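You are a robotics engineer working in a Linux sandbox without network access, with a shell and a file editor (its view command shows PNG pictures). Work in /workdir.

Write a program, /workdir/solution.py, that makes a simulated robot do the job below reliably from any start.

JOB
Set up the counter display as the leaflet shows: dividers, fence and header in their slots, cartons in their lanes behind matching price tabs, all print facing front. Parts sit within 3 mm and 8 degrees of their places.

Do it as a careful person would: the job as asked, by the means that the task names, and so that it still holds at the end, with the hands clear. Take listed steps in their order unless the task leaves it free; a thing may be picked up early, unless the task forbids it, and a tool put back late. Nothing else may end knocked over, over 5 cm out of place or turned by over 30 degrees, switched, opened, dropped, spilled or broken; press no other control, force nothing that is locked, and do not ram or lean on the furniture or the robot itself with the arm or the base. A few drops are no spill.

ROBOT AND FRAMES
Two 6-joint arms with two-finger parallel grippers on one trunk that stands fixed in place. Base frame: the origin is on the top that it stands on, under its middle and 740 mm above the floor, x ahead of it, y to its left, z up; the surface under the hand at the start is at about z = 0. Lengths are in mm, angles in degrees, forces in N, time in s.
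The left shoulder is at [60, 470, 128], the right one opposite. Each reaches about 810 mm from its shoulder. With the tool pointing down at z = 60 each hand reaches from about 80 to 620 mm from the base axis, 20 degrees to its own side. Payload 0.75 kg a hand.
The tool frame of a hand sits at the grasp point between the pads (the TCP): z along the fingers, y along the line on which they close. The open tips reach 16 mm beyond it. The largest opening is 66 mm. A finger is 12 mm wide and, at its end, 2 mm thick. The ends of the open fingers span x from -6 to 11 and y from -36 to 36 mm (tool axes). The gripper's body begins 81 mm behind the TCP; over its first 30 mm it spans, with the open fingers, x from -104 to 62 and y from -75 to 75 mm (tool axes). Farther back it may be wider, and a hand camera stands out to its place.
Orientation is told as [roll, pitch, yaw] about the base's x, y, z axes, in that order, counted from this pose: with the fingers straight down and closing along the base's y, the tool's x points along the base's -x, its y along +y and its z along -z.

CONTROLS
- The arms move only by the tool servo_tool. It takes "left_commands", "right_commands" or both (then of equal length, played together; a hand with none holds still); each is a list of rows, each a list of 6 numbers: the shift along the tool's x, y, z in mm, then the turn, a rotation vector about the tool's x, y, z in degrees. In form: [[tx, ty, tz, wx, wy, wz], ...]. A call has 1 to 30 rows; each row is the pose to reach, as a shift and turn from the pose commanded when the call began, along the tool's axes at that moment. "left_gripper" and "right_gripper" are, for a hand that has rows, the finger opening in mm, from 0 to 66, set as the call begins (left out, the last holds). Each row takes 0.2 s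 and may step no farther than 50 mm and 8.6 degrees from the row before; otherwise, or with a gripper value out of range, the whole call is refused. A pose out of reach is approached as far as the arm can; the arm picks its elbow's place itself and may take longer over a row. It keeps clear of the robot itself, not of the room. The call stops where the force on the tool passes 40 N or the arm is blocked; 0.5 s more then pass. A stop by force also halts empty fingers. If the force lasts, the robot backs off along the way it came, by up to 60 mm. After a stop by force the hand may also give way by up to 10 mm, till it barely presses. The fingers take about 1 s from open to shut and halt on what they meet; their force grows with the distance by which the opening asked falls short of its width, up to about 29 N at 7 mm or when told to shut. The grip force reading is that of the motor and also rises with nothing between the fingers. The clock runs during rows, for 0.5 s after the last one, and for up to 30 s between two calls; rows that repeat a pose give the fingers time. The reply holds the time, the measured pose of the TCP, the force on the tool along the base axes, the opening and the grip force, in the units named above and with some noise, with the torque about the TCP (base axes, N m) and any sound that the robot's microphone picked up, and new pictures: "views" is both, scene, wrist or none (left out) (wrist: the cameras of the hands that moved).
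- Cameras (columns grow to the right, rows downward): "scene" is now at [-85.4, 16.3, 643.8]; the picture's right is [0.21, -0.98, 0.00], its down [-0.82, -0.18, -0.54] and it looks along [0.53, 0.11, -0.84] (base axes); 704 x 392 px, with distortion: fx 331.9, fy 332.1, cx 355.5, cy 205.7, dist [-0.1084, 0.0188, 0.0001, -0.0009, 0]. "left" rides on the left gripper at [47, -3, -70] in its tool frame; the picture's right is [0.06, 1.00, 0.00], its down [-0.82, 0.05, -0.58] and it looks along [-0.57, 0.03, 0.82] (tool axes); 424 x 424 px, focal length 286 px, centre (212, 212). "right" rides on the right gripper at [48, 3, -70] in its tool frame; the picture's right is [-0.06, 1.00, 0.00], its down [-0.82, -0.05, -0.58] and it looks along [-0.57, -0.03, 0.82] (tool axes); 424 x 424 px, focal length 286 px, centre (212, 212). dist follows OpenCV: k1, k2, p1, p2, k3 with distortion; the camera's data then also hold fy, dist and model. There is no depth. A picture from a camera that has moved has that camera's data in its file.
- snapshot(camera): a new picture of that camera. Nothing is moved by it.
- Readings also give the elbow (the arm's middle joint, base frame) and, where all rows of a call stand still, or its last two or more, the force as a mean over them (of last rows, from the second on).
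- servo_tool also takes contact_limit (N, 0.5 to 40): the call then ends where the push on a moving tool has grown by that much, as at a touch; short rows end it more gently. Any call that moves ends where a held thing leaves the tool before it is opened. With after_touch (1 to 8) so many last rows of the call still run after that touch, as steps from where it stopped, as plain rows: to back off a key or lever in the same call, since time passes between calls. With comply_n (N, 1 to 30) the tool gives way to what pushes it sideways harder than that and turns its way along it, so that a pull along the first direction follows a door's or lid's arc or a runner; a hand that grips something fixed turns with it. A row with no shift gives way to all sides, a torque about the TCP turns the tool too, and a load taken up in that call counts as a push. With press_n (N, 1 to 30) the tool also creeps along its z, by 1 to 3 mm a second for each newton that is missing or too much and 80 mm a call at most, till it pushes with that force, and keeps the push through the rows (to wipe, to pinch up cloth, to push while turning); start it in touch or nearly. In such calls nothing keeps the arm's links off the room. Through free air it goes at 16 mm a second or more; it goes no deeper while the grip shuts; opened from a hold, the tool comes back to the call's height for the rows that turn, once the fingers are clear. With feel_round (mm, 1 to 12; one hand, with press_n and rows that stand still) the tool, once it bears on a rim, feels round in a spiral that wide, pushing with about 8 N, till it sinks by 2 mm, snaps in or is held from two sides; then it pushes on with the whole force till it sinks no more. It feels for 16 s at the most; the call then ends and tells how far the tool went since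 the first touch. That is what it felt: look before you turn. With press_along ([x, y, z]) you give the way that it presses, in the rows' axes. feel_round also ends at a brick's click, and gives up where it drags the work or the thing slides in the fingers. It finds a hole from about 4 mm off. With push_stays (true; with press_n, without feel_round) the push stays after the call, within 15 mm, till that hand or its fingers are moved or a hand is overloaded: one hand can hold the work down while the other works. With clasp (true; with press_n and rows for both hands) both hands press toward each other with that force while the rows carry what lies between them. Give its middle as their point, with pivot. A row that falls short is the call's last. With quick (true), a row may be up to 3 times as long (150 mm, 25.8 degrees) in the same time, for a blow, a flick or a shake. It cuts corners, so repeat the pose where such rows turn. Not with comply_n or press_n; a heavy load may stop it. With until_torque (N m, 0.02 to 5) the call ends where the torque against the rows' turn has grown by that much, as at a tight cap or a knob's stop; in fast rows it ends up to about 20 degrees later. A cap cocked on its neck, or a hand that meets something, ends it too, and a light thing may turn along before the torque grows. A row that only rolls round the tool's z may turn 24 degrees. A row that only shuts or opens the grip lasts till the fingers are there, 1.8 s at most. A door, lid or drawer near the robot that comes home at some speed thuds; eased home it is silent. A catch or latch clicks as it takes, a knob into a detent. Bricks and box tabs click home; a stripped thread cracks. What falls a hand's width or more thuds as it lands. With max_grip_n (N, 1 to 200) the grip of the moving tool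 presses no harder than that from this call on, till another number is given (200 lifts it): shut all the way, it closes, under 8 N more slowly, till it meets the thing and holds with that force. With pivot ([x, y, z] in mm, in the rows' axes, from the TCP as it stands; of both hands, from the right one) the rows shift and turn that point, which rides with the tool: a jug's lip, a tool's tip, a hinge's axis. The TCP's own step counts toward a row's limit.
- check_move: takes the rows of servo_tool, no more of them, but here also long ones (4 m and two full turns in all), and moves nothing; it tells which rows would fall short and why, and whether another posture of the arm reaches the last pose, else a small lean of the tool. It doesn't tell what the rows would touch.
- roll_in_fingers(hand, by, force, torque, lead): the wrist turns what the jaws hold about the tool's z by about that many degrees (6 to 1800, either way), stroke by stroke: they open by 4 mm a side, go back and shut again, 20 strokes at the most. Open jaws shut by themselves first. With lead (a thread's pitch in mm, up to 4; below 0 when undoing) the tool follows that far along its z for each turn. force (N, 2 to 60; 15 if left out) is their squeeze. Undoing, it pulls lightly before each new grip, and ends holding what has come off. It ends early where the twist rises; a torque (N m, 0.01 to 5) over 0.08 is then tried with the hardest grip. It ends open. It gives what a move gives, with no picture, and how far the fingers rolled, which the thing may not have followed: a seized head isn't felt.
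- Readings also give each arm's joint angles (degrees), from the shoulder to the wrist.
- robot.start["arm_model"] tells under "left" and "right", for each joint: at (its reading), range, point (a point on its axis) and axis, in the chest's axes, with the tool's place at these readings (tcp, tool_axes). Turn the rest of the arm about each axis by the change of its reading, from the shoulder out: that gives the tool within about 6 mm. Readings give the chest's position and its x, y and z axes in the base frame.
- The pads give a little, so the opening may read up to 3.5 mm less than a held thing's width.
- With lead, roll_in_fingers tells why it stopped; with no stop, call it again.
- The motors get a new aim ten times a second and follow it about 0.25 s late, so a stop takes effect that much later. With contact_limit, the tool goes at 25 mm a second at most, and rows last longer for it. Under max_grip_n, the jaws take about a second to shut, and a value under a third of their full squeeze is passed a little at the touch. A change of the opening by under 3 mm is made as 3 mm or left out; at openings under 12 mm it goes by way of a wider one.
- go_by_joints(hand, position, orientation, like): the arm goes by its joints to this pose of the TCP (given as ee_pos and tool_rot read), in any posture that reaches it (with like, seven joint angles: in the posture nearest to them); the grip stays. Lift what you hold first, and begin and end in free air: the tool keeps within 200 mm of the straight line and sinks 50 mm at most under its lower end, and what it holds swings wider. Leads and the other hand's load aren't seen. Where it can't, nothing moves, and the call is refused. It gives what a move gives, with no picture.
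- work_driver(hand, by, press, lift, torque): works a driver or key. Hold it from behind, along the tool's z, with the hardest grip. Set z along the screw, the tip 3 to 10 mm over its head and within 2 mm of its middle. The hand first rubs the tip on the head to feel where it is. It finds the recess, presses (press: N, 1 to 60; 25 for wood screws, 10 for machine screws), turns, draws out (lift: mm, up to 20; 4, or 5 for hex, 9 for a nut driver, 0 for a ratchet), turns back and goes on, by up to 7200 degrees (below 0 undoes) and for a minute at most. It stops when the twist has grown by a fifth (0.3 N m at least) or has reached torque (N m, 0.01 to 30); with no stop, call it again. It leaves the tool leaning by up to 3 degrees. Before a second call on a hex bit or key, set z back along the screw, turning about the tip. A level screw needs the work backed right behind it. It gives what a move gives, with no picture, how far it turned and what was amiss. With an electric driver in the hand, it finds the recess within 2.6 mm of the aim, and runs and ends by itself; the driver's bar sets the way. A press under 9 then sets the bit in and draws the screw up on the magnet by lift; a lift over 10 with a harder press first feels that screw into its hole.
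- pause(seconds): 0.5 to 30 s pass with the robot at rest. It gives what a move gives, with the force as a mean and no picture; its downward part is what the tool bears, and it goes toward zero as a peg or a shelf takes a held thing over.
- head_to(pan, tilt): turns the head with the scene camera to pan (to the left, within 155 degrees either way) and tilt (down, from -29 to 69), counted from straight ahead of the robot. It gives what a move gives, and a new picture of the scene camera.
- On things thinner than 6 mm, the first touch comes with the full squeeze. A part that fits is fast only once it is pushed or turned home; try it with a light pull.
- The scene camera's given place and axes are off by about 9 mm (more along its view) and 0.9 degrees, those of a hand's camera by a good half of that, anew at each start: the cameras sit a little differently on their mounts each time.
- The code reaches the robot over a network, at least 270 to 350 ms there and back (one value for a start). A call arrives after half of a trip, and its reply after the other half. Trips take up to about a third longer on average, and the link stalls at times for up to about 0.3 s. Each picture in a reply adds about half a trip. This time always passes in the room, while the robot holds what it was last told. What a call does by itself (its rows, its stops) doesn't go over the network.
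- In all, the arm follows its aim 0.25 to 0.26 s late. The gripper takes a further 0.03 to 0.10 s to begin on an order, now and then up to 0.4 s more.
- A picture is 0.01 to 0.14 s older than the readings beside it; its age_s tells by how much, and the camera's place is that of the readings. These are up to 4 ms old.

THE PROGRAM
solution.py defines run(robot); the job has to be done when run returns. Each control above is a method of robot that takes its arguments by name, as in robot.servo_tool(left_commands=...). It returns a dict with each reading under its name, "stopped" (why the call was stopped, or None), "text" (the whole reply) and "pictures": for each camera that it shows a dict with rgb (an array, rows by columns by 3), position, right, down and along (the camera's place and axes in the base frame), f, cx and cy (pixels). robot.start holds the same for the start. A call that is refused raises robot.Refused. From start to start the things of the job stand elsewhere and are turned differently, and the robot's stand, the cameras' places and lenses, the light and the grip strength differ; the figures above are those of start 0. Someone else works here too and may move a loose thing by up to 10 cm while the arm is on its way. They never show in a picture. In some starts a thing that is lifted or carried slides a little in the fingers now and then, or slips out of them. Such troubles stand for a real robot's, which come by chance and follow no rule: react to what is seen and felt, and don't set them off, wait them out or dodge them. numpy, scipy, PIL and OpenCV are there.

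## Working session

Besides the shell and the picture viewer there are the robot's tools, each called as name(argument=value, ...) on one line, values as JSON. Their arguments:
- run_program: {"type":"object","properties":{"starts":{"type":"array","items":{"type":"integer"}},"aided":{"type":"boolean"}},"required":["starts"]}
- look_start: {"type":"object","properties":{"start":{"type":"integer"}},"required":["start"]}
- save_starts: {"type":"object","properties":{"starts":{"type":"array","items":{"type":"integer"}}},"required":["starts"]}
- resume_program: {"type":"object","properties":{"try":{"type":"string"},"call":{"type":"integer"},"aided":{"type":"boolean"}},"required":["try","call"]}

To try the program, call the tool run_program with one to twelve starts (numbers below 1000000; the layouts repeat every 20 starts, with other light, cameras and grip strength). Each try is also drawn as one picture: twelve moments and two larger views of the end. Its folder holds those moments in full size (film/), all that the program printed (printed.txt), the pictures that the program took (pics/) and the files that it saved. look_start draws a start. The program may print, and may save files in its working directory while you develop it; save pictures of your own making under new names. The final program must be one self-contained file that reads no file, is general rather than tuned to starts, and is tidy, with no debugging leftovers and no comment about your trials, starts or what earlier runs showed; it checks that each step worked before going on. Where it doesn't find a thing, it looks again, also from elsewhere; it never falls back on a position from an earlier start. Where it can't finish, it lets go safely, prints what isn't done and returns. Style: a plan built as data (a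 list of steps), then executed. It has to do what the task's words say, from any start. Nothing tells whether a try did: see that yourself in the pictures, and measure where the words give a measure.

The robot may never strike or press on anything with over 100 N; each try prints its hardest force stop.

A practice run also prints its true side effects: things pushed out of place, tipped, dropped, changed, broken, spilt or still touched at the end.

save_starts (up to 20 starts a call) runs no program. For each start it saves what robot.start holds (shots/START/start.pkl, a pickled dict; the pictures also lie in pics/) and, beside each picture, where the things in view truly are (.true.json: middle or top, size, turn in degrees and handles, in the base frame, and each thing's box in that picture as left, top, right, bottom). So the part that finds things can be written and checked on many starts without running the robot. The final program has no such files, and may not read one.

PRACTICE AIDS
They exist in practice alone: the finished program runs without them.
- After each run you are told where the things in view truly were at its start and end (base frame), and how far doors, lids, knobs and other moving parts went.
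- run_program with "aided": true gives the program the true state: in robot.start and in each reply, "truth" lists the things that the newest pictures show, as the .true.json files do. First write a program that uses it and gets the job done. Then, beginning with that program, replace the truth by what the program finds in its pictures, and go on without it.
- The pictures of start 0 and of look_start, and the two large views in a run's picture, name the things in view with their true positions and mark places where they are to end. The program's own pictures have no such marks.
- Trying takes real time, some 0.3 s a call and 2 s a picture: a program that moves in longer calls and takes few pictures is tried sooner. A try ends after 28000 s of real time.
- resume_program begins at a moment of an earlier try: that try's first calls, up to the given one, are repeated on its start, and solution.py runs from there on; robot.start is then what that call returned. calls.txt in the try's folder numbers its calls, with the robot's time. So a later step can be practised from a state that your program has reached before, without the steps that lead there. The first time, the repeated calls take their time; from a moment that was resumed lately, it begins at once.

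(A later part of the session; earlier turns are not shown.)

```bash
cd /workdir; mkdir -p dev; cat > solution.py <<'EOF'
import numpy as np, pickle, os, time
from scipy.spatial.transform import Rotation as Rot
R0 = np.diag([-1.0, 1.0, -1.0])
def rpy(r, p, y):
    return Rot.from_euler('xyz', [r, p, y], degrees=True).as_matrix() @ R0
class Bot:
    def __init__(s, robot):
        s.r = robot; s.last = robot.start; s.log = []
        s.cmd = {h: s.pose(h) for h in ('left', 'right')}
    def pose(s, h):
        return np.array(s.last[h + '_ee_pos'], float), rpy(*s.last[h + '_tool_rot'])
    def rows(s, h, p, R, step=35, turn=7):
        p0, Ra = s.cmd[h]
        d = Ra.T @ (np.array(p, float) - p0); w = Rot.from_matrix(Ra.T @ R).as_rotvec(degrees=True)
        n = int(max(1, np.ceil(np.linalg.norm(d) / step), np.ceil(np.linalg.norm(w) / turn)))
        return [list(map(float, np.r_[d, w] * (i + 1) / n)) for i in range(n)]
    def go(s, h, p, R, hold=2, tag=None, **kw):
        rows = s.rows(h, p, R)
        rows = (rows + [rows[-1]] * hold)[:30]
        s.last = s.r.servo_tool(**{h + '_commands': rows}, **kw)
        s.cmd[h] = (np.array(p, float), R)
        print(tag, h, np.round(p, 1), '->', s.last[h + '_ee_pos'], s.last[h + '_tool_rot'], s.last[h + '_ft_force'], s.last['stopped'], s.last['time_s'])
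        s.log.append((tag, h, s.cmd[h], s.last))
        return s.last
def run(robot):
    print(os.getcwd(), os.listdir('.'), os.path.exists('/workdir/dev'), __file__ if '__file__' in globals() else None)
    b = Bot(robot)
    b.go('left', [200, 400, 300], rpy(0, 0, 0))
    b.go('right', [200, -400, 300], rpy(0, 0, 0))
    print(b.last['text'])
    r = robot.head_to(pan=0, tilt=50); b.log.append(('head', None, None, r))
    print(r['text'])
    # leaflet
    for y in (80, 0, -80):
        for z in (200, 120):
            b.go('right', [440, y - 10, z], rpy(0, -35, 0), views='wrist', tag='leaf')
    print(b.last['text'])
    b.go('right', [330, 0, 200], rpy(0, 0, 0), views='wrist', tag='tray')
    b.go('right', [260, 0, 200], rpy(0, 0, 0), views='wrist', tag='tray')
    b.go('right', [200, 0, 200], rpy(0, 0, 0), views='wrist', tag='tray')
    for x in (180, 240, 300, 360):
        for y in (60, -60):
            b.go('right', [x, y, 80], rpy(0, 0, 0), views='wrist', tag='trayclose')
    b.go('right', [300, 0, 120], rpy(0, 0, 90), views='wrist', tag='tray')
    b.go('right', [240, 0, 80], rpy(0, 0, 90), views='wrist', tag='tray')
    b.go('right', [380, 0, 80], rpy(0, 0, 90), views='wrist', tag='tray')
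    b.go('right', [260, -240, 130], rpy(0, 0, 0), views='wrist', tag='div')
    b.go('right', [150, -240, 110], rpy(0, 0, 0), views='wrist', tag='div')
    b.go('right', [200, -400, 300], rpy(0, 0, 0))
    b.go('left', [160, 260, 110], rpy(0, 0, 0), views='wrist', tag='tabs')
    b.go('left', [180, 260, 200], rpy(0, 0, 0), views='wrist', tag='tabs')
    b.go('left', [280, 260, 250], rpy(0, 0, 0), views='wrist', tag='tabs')
    pickle.dump(b.log, open('log.pkl', 'wb'))
EOF
```

```text
(no output)
```

run_program(starts=[0], aided=true)

```text
start 0: the program ran to its end; ended at 70 s after 29 calls; force stops 0; side effects: none; picture: runs/003_start0/film.png
truly, at the start (base frame, mm): lane divider middle [320.0, -165.0, 30.0], turned 0.0 degrees; lane divider middle [320.0, -220.0, 30.0], turned 0.0 degrees; lane divider middle [320.0, -275.0, 30.0], turned 0.0 degrees; lane divider middle [320.0, -330.0, 30.0], turned 0.0 degrees; front fence middle [195.0, -250.0, 30.0], turned -90.0 degrees; header panel middle [441.0, -280.0, 82.0], turned -90.0 degrees; orange price tab middle [190.0, 345.0, 28.0], turned -90.0 degrees; peg carton middle [262.0, 350.0, 41.0], turned -87.0 degrees; peg carton middle [262.0, 262.0, 41.0], turned -92.0 degrees; peg carton middle [262.0, 174.0, 41.0], turned -89.0 degrees; teal price tab middle [190.0, 260.0, 28.0], turned -90.0 degrees; straw carton middle [422.0, 350.0, 60.0], turned -92.0 degrees; straw carton middle [422.0, 262.0, 60.0], turned -89.0 degrees; purple price tab middle [190.0, 175.0, 28.0], turned -90.0 degrees; tea light carton middle [340.0, 350.0, 41.0], turned -89.0 degrees; tea light carton middle [340.0, 262.0, 41.0], turned -87.0 degrees
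truly, at the end (base frame, mm): lane divider middle [320.0, -165.0, 30.0], turned 0.0 degrees; lane divider middle [320.0, -220.0, 30.0], turned 0.0 degrees; lane divider middle [320.0, -275.0, 30.0], turned 0.0 degrees; lane divider middle [320.0, -330.0, 30.0], turned 0.0 degrees; front fence middle [195.0, -250.0, 30.0], turned -90.0 degrees; header panel middle [441.0, -280.0, 82.0], turned -90.0 degrees; orange price tab middle [190.0, 345.0, 28.0], turned -90.0 degrees; peg carton middle [262.0, 350.0, 41.0], turned -87.0 degrees; peg carton middle [262.0, 262.0, 41.0], turned -92.0 degrees; peg carton middle [262.0, 174.0, 41.0], turned -89.0 degrees; teal price tab middle [190.0, 260.0, 28.0], turned -90.0 degrees; straw carton middle [422.0, 350.0, 60.0], turned -92.0 degrees; straw carton middle [422.0, 262.0, 60.0], turned -89.0 degrees; purple price tab middle [190.0, 175.0, 28.0], turned -90.0 degrees; tea light carton middle [340.0, 350.0, 41.0], turned -89.0 degrees; tea light carton middle [340.0, 262.0, 41.0], turned -87.0 degrees
7.6, 0.2, 108.2, 26.4]
left_elbow: [-55.2, 527.1, 406.1]
right_ee_pos: [412.5, -140.9, 135.0]
right_tool_rot: [0.9, -31.7, -0.7]
right_ft_force: [0.6, 1.1, 1.7]
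right_mean force: [0.43, 0.65, 1.42]
right_wrist_torque: [-0.08, 0.05, -0.05]
right_finger_gap: 66.1
right_grip_force: 0.0
right_joint angles: [52.9, 13.5, 0.0, 96.2, -30.7, 53.7, 68.1]
right_elbow: [137.1, -367.9, 406.0]
right joints allow a turn about the tool's z of: [100.0, -240.0]
chest position: [0.1, -0.1, 128.1]
chest axes: [[1.0, 0.0, 0.0], [0.0, 1.0, 0.0], [0.0, 0.0, 1.0]]
head pan, tilt: [0.1, 49.9]
tray right [330   0 200] -> [306.5, -50.9, 219.1] [0.0, 3.3, 0.1] [-3.8, -5.3, -2.9] None 24.6
tray right [260   0 200] -> [235.9, -47.2, 213.4] [-1.0, 3.7, 0.3] [2.3, 5.2, 0.5] None 26.4
tray right [200   0 200] -> [174.9, -46.9, 219.1] [-0.8, 3.4, 0.1] [2.1, 6.4, 1.8] None 28.2
trayclose right [180  60  80] -> [148.6, 8.5, 108.1] [-0.4, 3.1, 0.0] [-1.5, -4.6, -0.3] None 30.4
trayclose right [180 -60  80] -> [151.2, -104.4, 105.4] [-0.6, 3.3, 0.0] [1.1, 4.5, -0.2] None 32.6
trayclose right [240  60  80] -> [205.9, 9.0, 105.9] [0.1, 3.4, 0.0] [-1.5, -5.0, -0.8] None 34.7
trayclose right [240 -60  80] -> [209.9, -108.0, 98.2] [-0.5, 3.6, -0.1] [1.5, 5.0, 0.0] None 36.9
trayclose right [300  60  80] -> [266.1, 11.4, 98.0] [0.1, 3.5, 0.2] [-2.7, -6.3, -1.3] None 39.1
trayclose right [300 -60  80] -> [269.7, -107.6, 93.1] [-0.5, 3.9, -0.2] [2.3, 4.2, 0.4] None 41.3
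trayclose right [360  60  80] -> [328.7, 10.7, 96.5] [0.1, 3.6, 0.0] [-3.7, -7.4, -2.2] None 43.5
trayclose right [360 -60  80] -> [327.9, -106.0, 87.7] [-0.5, 4.2, -0.2] [4.1, 4.3, 1.0] None 45.7
tray right [300   0 120] -> [271.5, -50.4, 140.9] [3.4, -0.2, 89.8] [-2.7, -4.3, -1.6] None 49.7
tray right [240   0  80] -> [209.3, -46.8, 97.6] [3.6, 0.8, 90.3] [2.6, 4.3, -0.1] None 51.7
tray right [380   0  80] -> [347.0, -48.8, 95.9] [3.6, -0.2, 89.7] [-3.5, -4.9, -1.2] None 53.9
div right [ 260 -240  130] -> [233.6, -285.5, 150.0] [0.7, 3.5, 0.4] [3.0, 2.7, 1.4] None 57.9
div right [ 150 -240  110] -> [121.7, -286.6, 140.4] [0.4, 3.2, 0.1] [1.1, 2.1, 0.1] None 60.0
None right [ 200 -400  300] -> [182.9, -453.1, 319.3] [1.3, 3.6, 0.2] [-1.2, 0.6, -3.1] None 63.0
tabs left [160 260 110] -> [159.3, 259.9, 112.6] [-0.4, -0.4, 0.2] [0.9, -0.1, 1.6] None 65.7
tabs left [180 260 200] -> [179.1, 260.3, 195.4] [0.7, 0.2, 0.1] [0.4, 0.6, -2.0] None 67.7
tabs left [280 260 250] -> [276.2, 259.6, 251.6] [0.1, -0.1, 0.1] [-2.0, 2.4, -2.4] None 69.9
```

```bash
cd /workdir; ls -R runs/003_start0 | head -80; head -c 5000 runs/003_start0/printed.txt; cat runs/003_start0/calls.txt | head -20
```

```text
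runs/003_start0:
calls.txt
film
film.png
log.pkl
pics
printed.txt
solution.py

runs/003_start0/film:
00_0s.png
01_6s.png
02_8s.png
03_20s.png
04_26s.png
05_33s.png
06_39s.png
07_46s.png
08_52s.png
09_63s.png
10_70s.png
11_70s.png

runs/003_start0/pics:
000_left.json
000_left.png
000_right.json
000_right.png
000_scene.json
000_scene.png
004_scene.json
004_scene.png
005_right.json
005_right.png
006_right.json
006_right.png
008_right.json
008_right.png
009_right.json
009_right.png
010_right.json
010_right.png
012_right.json
012_right.png
013_right.json
013_right.png
014_right.json
014_right.png
016_right.json
016_right.png
017_right.json
017_right.png
018_right.json
018_right.png
020_right.json
020_right.png
021_right.json
021_right.png
022_right.json
022_right.png
024_right.json
024_right.png
025_right.json
025_right.png
026_right.json
026_right.png
028_right.json
028_right.png
029_right.json
029_right.png
031_right.json
031_right.png
032_right.json
032_right.png
034_right.json
034_right.png
037_left.json
037_left.png
038_left.json
038_left.png
/workdir/runs/003_start0 ['.link', 'solution.py', 'printed.txt', 'pics'] True solution.py
None left [200 400 300] -> [202.1, 399.3, 301.5] [-0.4, -0.4, 0.1] [1.9, -0.8, 1.6] None 2.5
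None right [ 200 -400  300] -> [203.1, -403.1, 299.6] [0.8, -0.4, 0.0] [2.0, 0.2, 1.4] None 6.1
time_s: 6.1
left_ee_pos: [201.7, 399.5, 301.1]
left_tool_rot: [-0.3, -0.3, 0.1]
left_ft_force: [1.6, -0.8, 0.8]
left_mean force: [1.22, -1.08, 1.75]
left_wrist_torque: [-0.05, -0.11, 0.02]
left_finger_gap: 66.1
left_grip_force: 0.2
left_joint angles: [26.3, -35.9, 0.0, 107.5, 0.2, 108.1, 26.4]
left_elbow: [-55.2, 527.1, 406.1]
right_ee_pos: [203.1, -403.1, 299.6]
right_tool_rot: [0.8, -0.4, 0.0]
right_ft_force: [2.0, 0.2, 1.4]
right_mean force: [1.79, 0.63, 1.69]
right_wrist_torque: [0.04, -0.08, -0.04]
right_finger_gap: 66.1
right_grip_force: 0.1
right_joint angles: [24.4, -36.2, 0.0, 107.9, 0.6, 107.6, 24.5]
right_elbow: [-57.1, -523.0, 404.9]
right joints allow a turn about the tool's z of: [150.0, -200.0]
chest position: [0.1, -0.1, 128.1]
chest axes: [[1.0, 0.0, 0.0], [0.0, 1.0, 0.0], [0.0, 0.0, 1.0]]
head pan, tilt: [12.3, 57.4]
time_s: 7.6
left_ee_pos: [201.4, 399.4, 301.0]
left_tool_rot: [-0.3, -0.3, 0.1]
left_ft_force: [0.9, -1.3, -0.2]
left_wrist_torque: [-0.05, -0.09, -0.02]
left_finger_gap: 66.1
left_grip_force: 0.1
left_joint angles: [26.3, -35.9, 0.0, 107.5, 0.2, 108.1, 26.4]
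left_elbow: [-55.2, 527.1, 406.1]
right_ee_pos: [202.9, -403.2, 299.4]
right_tool_rot: [0.8, -0.3, 0.0]
right_ft_force: [2.4, 0.9, 1.2]
right_wrist_torque: [-0.01, -0.13, 0.01]
right_finger_gap: 66.1
right_grip_force: 0.0
right_joint angles: [24.4, -36.2, 0.0, 107.9, 0.6, 107.7, 24.5]
right_elbow: [-57.1, -523.0, 404.9]
chest position: [0.1, -0.1, 128.1]
chest axes: [[1.0, 0.0, 0.0], [0.0, 1.0, 0.0], [0.0, 0.0, 1.0]]
head pan, tilt: [0.1, 49.9]
leaf right [440  70 200] -> [416.0, 19.2, 208.7] [0.1, -31.0, -0.1] [-0.6, -2.2, 0.3] None 11.7
leaf right [440  70 120] -> [408.7, 21.8, 117.2] [-1.3, -30.7, 0.6] [4.8, 8.1, 1.3] None 13.8
leaf right [440 -10 200] -> [418.0, -55.2, 202.0] [-0.4, -31.1, 0.2] [3.3, 4.8, 0.8] None 16.1
leaf right [440 -10 120] -> [413.4, -55.3, 137.6] [0.8, -31.6, -0.6] [0.5, 0.8, 2.5] None 18.0
leaf right [440 -90 200] -> [416.6, -135.0, 201.2] [-0.1, -31.1, 0.1] [3.9, 3.8, 1.0] None 20.2
leaf right [440 -90 120] -> [412.5, -140.9, 135.0] [0.9, -31.7, -0.7] [0.6, 1.1, 1.7] None 22.2
time_s: 22.2
left_ee_pos: [200.6, 399.9, 300.6]
left_tool_rot: [-0.3, -0.1, 0.1]
left_ft_force: [0.4, 0.0, 0.5]
left_mean force: [0.37, -0.25, 0.45]
left_wrist_torque: [0.0, -0.07, 0.01]
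left_finger_gap: 66.1
left_grip_force: 0.2
left_joint angles: [26.2, -36.0, 0.0, 107.6, 0.2, 108.2, 26.4]
left_elbow: [-55.2, 527.1, 406.1]
right_ee_pos: [412.5, -140.9, 135.0]
right_tool_rot: [0.9, -31.7, -0.7]
right_ft_force: [0.6, 1.1, 1.7]
right_mean force: [0.43, 0.65, 1.42]
right_wrist_torque: [-0.08, 0.05, -0.05]
right_finger_gap: 66.1
right_grip_force: 0.0
right_joint angles: [52.9, 13.5, 0.0, 96.2, -30.7, 53.7, 68.1]
right_elbow: [137.1, -367.9, 406.0]
right joints allow a turn about the tool's z of: [100.0, -240.0]
chest position: [0.1, -0.1, 128.1]
chest axes: [[1.0, 0.0, 0.0], [0.0, 1.0, 0.0], [0.0, 0.0, 1.0]]
head pan, tilt: [0.1, 49.9]
tray right [330   0 200] -> [306.5, -50.9, 219.1] [0.0, 3.3, 0.1] [-3.8, -5.3, -2.9] None 24.6
tray right [260   0 200] -> [235.9, -47.2, 213.4] [-1.0, 3.7, 0.3] [2.3, 5.2, 0.5] None 26.4
tray right [200   0 200] -> [174.9, -46.9, 219.1] [-0.8, 3.4, 0.1] [2.1, 6.4, 1.8] None 28.2
trayclose right [180  60  80] -> [148.6, 8.5, 108.1] [-0.4, 3.1, 0.0] [-1.5, -4.6, -0.3] None 30.4
trayclose right [180 -60  80] -> [151.2, -104.4, 105.4] [-0.6, 3.3, 0.0] [1.1, 4.5, -0.2] None 32.6
trayclose right [240  60  80] -> [205.9, 9.0, 105.9] [0.1, 3.4, 0.0] [-1.5, -5.0, -0.8] None 34.7
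trayclose right [240 -60  80] -> [209.9, -108.0, 98.2] [-0.5, 3.6, -0.1] [1.5, 5.0, 0.0] None 36.9
trayclose right [300  60  80] -> [266.1, 11.4, 98.0] [0.1, 3.5, 0.2] [-2.7, -6.3, -1.3] None 39.1
trayclose right [300 -60  80] -> [269.7, -107.6, 93.1] [-0.5, 3.9, -0.2] [2.3, 4.2, 0.4] None 41.3
trayclose right [360  60  80] -> [328.7, 10.7, 96.5] [0.1, 3.6, 0.0] [-3.7, -7.4, -2.2] None 43.5
trayclose right [360 -60  80] -> [327.9, -106.0, 87.7] [-0.5, 4.2, -0.2] [4.1, 4.3, 1.0] None 45.7
tray right [300   0 120] -> [271.5, -50.4, 140.9] [3.4, -0.2, 89.8] [-2.7, -4.3, -1.6] None 49.7
tray right [240   0  80] -> [209.3, -46.8, 97.6] [3.6, 0.8, 90.3] [2.6, 4.3, -0.1] None 51.7
tray right [380   0  80] -> [347.0, -48.8, 95.9] [3.6, -0.2, 89.7] [-3.5, -4.9, -1.2] None 53.9
div right [ 260 -240  130] -> [233.6, -285.5, 150.0] [0.7, 3.5, 0.4] [3.0, 2.7, 1.4] None 57.9
div right [ 150 -240  110] -> [121.7, -286.6, 140.4] [0.4, 3.2, 0.1] [1.1, 2.1, 0.1] None 60.0
None right [ 200 -400  300] -> [182.9, -453.1, 319.3] [1.3, 3.6, 0.2] [-1.2, 0.6, -3.1] None 63.0
tabs left [160 260 110] -> [159.3, 259.9, 112.6] [-0.4, -0.4, 0.2] [0.9, -0.1, 1.6] None 65.7
tabs left1 2.5 s servo_tool
2 6.1 s servo_tool
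3 7.6 s head_to
4 11.7 s servo_tool
5 13.8 s servo_tool
6 16.1 s servo_tool
7 18.0 s servo_tool
8 20.2 s servo_tool
9 22.2 s servo_tool
10 24.6 s servo_tool
11 26.4 s servo_tool
12 28.2 s servo_tool
13 30.4 s servo_tool
14 32.6 s servo_tool
15 34.7 s servo_tool
16 36.9 s servo_tool
17 39.1 s servo_tool
18 41.3 s servo_tool
19 43.5 s servo_tool
20 45.7 s servo_tool
```

View /workdir/runs/003_start0/film.png

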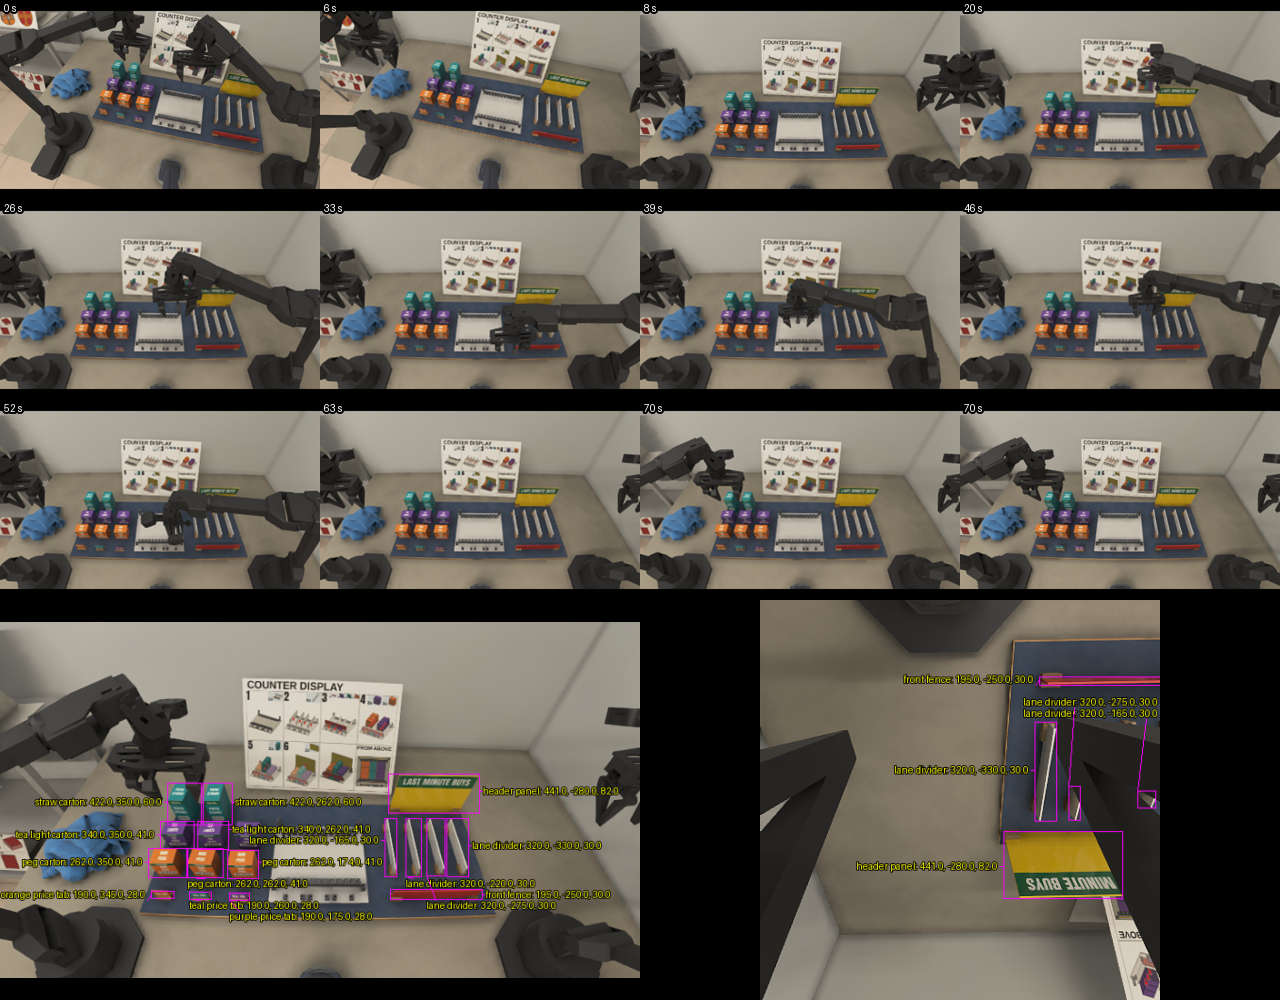

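```bash
cd /workdir; python3 -c "
import pickle,cv2,numpy as np
L=pickle.load(open('runs/003_start0/log.pkl','rb'))
print(L[3][3]['text']); print(L[3][3].keys()); print(L[4][3]['text'])
for i,l in enumerate(L):
    if 'truth' in l[3]: print(i,[t['name'] for t in l[3]['truth']])
ims=[l[3]['pictures'][l[1]]['rgb'][::-1,::-1,::-1] for l in L if l[1] and l[3].get('pictures')]
print(len(ims))
while len(ims)%6: ims.append(np.zeros_like(ims[0]))
for k in range(0,len(ims),6):
    cv2.imwrite(f'pics/e{k//6}.png',cv2.resize(np.vstack([np.hstack(ims[k:k+3]),np.hstack(ims[k+3:k+6])]),None,fx=1.4,fy=1.4,interpolation=cv2.INTER_CUBIC))
cv2.imwrite('pics/s.png',cv2.resize(L[2][3]['pictures']['scene']['rgb'][:,:,::-1],None,fx=2.4,fy=2.4,interpolation=cv2.INTER_CUBIC))
"
```

```text
time_s: 11.7
left_ee_pos: [201.1, 399.6, 300.8]
left_tool_rot: [-0.3, -0.2, 0.1]
left_ft_force: [1.0, -1.3, 0.3]
left_wrist_torque: [0.0, -0.04, -0.01]
left_finger_gap: 66.1
left_grip_force: 0.1
left_joint angles: [26.2, -36.0, 0.0, 107.6, 0.2, 108.1, 26.4]
left_elbow: [-55.2, 527.1, 406.1]
right_ee_pos: [416.0, 19.2, 208.7]
right_tool_rot: [0.1, -31.0, -0.1]
right_ft_force: [-0.6, -2.2, 0.3]
right_wrist_torque: [0.01, 0.04, 0.03]
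right_finger_gap: 66.1
right_grip_force: 0.0
right_joint angles: [62.7, 53.0, 0.0, 13.7, -27.4, 97.0, 55.4]
right_elbow: [185.9, -225.0, 261.1]
right hand out of reach, approached as far as the arm can: row 15 (row 15: the arm is stretched; short by 21.0 mm and 1.0 degrees)
right joints allow a turn about the tool's z of: [120.0, -230.0]
chest position: [0.1, -0.1, 128.1]
chest axes: [[1.0, 0.0, 0.0], [0.0, 1.0, 0.0], [0.0, 0.0, 1.0]]
head pan, tilt: [0.1, 49.9]
dict_keys(['stopped', 'text', 'time_s', 'left_ee_pos', 'left_tool_rot', 'left_ft_force', 'left_wrist_torque', 'left_finger_gap', 'left_grip_force', 'left_joint angles', 'left_elbow', 'right_ee_pos', 'right_tool_rot', 'right_ft_force', 'right_wrist_torque', 'right_finger_gap', 'right_grip_force', 'right_joint angles', 'right_elbow', 'right hand out of reach, approached as far as the arm can', "right joints allow a turn about the tool's z of", 'chest position', 'chest axes', 'head pan, tilt', 'truth', 'pictures'])
time_s: 13.8
left_ee_pos: [201.0, 399.6, 300.7]
left_tool_rot: [-0.3, -0.2, 0.1]
left_ft_force: [0.5, -0.5, 0.7]
left_mean force: [0.7, -0.06, 0.58]
left_wrist_torque: [-0.02, -0.07, 0.02]
left_finger_gap: 66.1
left_grip_force: 0.1
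left_joint angles: [26.2, -36.0, 0.0, 107.6, 0.2, 108.2, 26.4]
left_elbow: [-55.2, 527.1, 406.1]
right_ee_pos: [408.7, 21.8, 117.2]
right_tool_rot: [-1.3, -30.7, 0.6]
right_ft_force: [4.8, 8.1, 1.3]
right_mean force: [4.15, 8.44, 0.0]
right_wrist_torque: [-0.05, 0.09, -0.06]
right_finger_gap: 66.1
right_grip_force: 0.1
right_joint angles: [63.5, 44.8, 0.0, 47.1, -28.6, 76.1, 67.3]
right_elbow: [173.0, -242.8, 299.0]
right joints allow a turn about the tool's z of: [100.0, -240.0]
chest position: [0.1, -0.1, 128.1]
chest axes: [[1.0, 0.0, 0.0], [0.0, 1.0, 0.0], [0.0, 0.0, 1.0]]
head pan, tilt: [0.1, 49.9]
0 ['lane divider', 'lane divider', 'lane divider', 'lane divider', 'front fence', 'header panel', 'orange price tab', 'peg carton', 'peg carton', 'peg carton', 'teal price tab', 'straw carton', 'straw carton', 'purple price tab', 'tea light carton', 'tea light carton']
1 ['lane divider', 'lane divider', 'lane divider', 'lane divider', 'front fence', 'header panel', 'orange price tab', 'peg carton', 'peg carton', 'peg carton', 'teal price tab', 'straw carton', 'straw carton', 'purple price tab', 'tea light carton', 'tea light carton']
2 ['lane divider', 'lane divider', 'lane divider', 'lane divider', 'front fence', 'header panel', 'orange price tab', 'peg carton', 'peg carton', 'peg carton', 'teal price tab', 'straw carton', 'straw carton', 'purple price tab', 'tea light carton', 'tea light carton']
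3 ['lane divider', 'lane divider', 'lane divider', 'lane divider', 'front fence', 'header panel', 'orange price tab', 'peg carton', 'peg carton', 'peg carton', 'teal price tab', 'straw carton', 'straw carton', 'purple price tab', 'tea light carton', 'tea light carton']
4 ['lane divider', 'lane divider', 'lane divider', 'lane divider', 'front fence', 'header panel', 'orange price tab', 'peg carton', 'peg carton', 'peg carton', 'teal price tab', 'straw carton', 'straw carton', 'purple price tab', 'tea light carton', 'tea light carton']
5 ['lane divider', 'lane divider', 'lane divider', 'lane divider', 'front fence', 'header panel', 'orange price tab', 'peg carton', 'peg carton', 'peg carton', 'teal price tab', 'straw carton', 'straw carton', 'purple price tab', 'tea light carton', 'tea light carton']
6 ['lane divider', 'lane divider', 'lane divider', 'lane divider', 'front fence', 'header panel', 'orange price tab', 'peg carton', 'peg carton', 'peg carton', 'teal price tab', 'straw carton', 'straw carton', 'purple price tab', 'tea light carton', 'tea light carton']
7 ['lane divider', 'lane divider', 'lane divider', 'lane divider', 'front fence', 'header panel', 'orange price tab', 'peg carton', 'peg carton', 'peg carton', 'teal price tab', 'straw carton', 'straw carton', 'purple price tab', 'tea light carton', 'tea light carton']
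8 ['lane divider', 'lane divider', 'lane divider', 'lane divider', 'front fence', 'header panel', 'orange price tab', 'peg carton', 'peg carton', 'peg carton', 'teal price tab', 'straw carton', 'straw carton', 'purple price tab', 'tea light carton', 'tea light carton']
9 ['lane divider', 'lane divider', 'lane divider', 'lane divider', 'front fence', 'header panel', 'orange price tab', 'peg carton', 'peg carton', 'peg carton', 'teal price tab', 'straw carton', 'straw carton', 'purple price tab', 'tea light carton', 'tea light carton']
10 ['lane divider', 'lane divider', 'lane divider', 'lane divider', 'front fence', 'header panel', 'orange price tab', 'peg carton', 'peg carton', 'peg carton', 'teal price tab', 'straw carton', 'straw carton', 'purple price tab', 'tea light carton', 'tea light carton']
11 ['lane divider', 'lane divider', 'lane divider', 'lane divider', 'front fence', 'header panel', 'orange price tab', 'peg carton', 'peg carton', 'peg carton', 'teal price tab', 'straw carton', 'straw carton', 'purple price tab', 'tea light carton', 'tea light carton']
12 ['lane divider', 'lane divider', 'lane divider', 'lane divider', 'front fence', 'header panel', 'orange price tab', 'peg carton', 'peg carton', 'peg carton', 'teal price tab', 'straw carton', 'straw carton', 'purple price tab', 'tea light carton', 'tea light carton']
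13 ['lane divider', 'lane divider', 'lane divider', 'lane divider', 'front fence', 'header panel', 'orange price tab', 'peg carton', 'peg carton', 'peg carton', 'teal price tab', 'straw carton', 'straw carton', 'purple price tab', 'tea light carton', 'tea light carton']
14 ['lane divider', 'lane divider', 'lane divider', 'lane divider', 'front fence', 'header panel', 'orange price tab', 'peg carton', 'peg carton', 'peg carton', 'teal price tab', 'straw carton', 'straw carton', 'purple price tab', 'tea light carton', 'tea light carton']
15 ['lane divider', 'lane divider', 'lane divider', 'lane divider', 'front fence', 'header panel', 'orange price tab', 'peg carton', 'peg carton', 'peg carton', 'teal price tab', 'straw carton', 'straw carton', 'purple price tab', 'tea light carton', 'tea light carton']
16 ['lane divider', 'lane divider', 'lane divider', 'lane divider', 'front fence', 'header panel', 'orange price tab', 'peg carton', 'peg carton', 'peg carton', 'teal price tab', 'straw carton', 'straw carton', 'purple price tab', 'tea light carton', 'tea light carton']
17 ['lane divider', 'lane divider', 'lane divider', 'lane divider', 'front fence', 'header panel', 'orange price tab', 'peg carton', 'peg carton', 'peg carton', 'teal price tab', 'straw carton', 'straw carton', 'purple price tab', 'tea light carton', 'tea light carton']
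18 ['lane divider', 'lane divider', 'lane divider', 'lane divider', 'front fence', 'header panel', 'orange price tab', 'peg carton', 'peg carton', 'peg carton', 'teal price tab', 'straw carton', 'straw carton', 'purple price tab', 'tea light carton', 'tea light carton']
19 ['lane divider', 'lane divider', 'lane divider', 'lane divider', 'front fence', 'header panel', 'orange price tab', 'peg carton', 'peg carton', 'peg carton', 'teal price tab', 'straw carton', 'straw carton', 'purple price tab', 'tea light carton', 'tea light carton']
20 ['lane divider', 'lane divider', 'lane divider', 'lane divider', 'front fence', 'header panel', 'orange price tab', 'peg carton', 'peg carton', 'peg carton', 'teal price tab', 'straw carton', 'straw carton', 'purple price tab', 'tea light carton', 'tea light carton']
21 ['lane divider', 'lane divider', 'lane divider', 'lane divider', 'front fence', 'header panel', 'orange price tab', 'peg carton', 'peg carton', 'peg carton', 'teal price tab', 'straw carton', 'straw carton', 'purple price tab', 'tea light carton', 'tea light carton']
22 ['lane divider', 'lane divider', 'lane divider', 'lane divider', 'front fence', 'header panel', 'orange price tab', 'peg carton', 'peg carton', 'peg carton', 'teal price tab', 'straw carton', 'straw carton', 'purple price tab', 'tea light carton', 'tea light carton']
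23 ['lane divider', 'lane divider', 'lane divider', 'lane divider', 'front fence', 'header panel', 'orange price tab', 'peg carton', 'peg carton', 'peg carton', 'teal price tab', 'straw carton', 'straw carton', 'purple price tab', 'tea light carton', 'tea light carton']
24 ['lane divider', 'lane divider', 'lane divider', 'lane divider', 'front fence', 'header panel', 'orange price tab', 'peg carton', 'peg carton', 'peg carton', 'teal price tab', 'straw carton', 'straw carton', 'purple price tab', 'tea light carton', 'tea light carton']
25 ['lane divider', 'lane divider', 'lane divider', 'lane divider', 'front fence', 'header panel', 'orange price tab', 'peg carton', 'peg carton', 'peg carton', 'teal price tab', 'straw carton', 'straw carton', 'purple price tab', 'tea light carton', 'tea light carton']
26 ['lane divider', 'lane divider', 'lane divider', 'lane divider', 'front fence', 'header panel', 'orange price tab', 'peg carton', 'peg carton', 'peg carton', 'teal price tab', 'straw carton', 'straw carton', 'purple price tab', 'tea light carton', 'tea light carton']
27 ['lane divider', 'lane divider', 'lane divider', 'lane divider', 'front fence', 'header panel', 'orange price tab', 'peg carton', 'peg carton', 'peg carton', 'teal price tab', 'straw carton', 'straw carton', 'purple price tab', 'tea light carton', 'tea light carton']
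28 ['lane divider', 'lane divider', 'lane divider', 'lane divider', 'front fence', 'header panel', 'orange price tab', 'peg carton', 'peg carton', 'peg carton', 'teal price tab', 'straw carton', 'straw carton', 'purple price tab', 'tea light carton', 'tea light carton']
25
```

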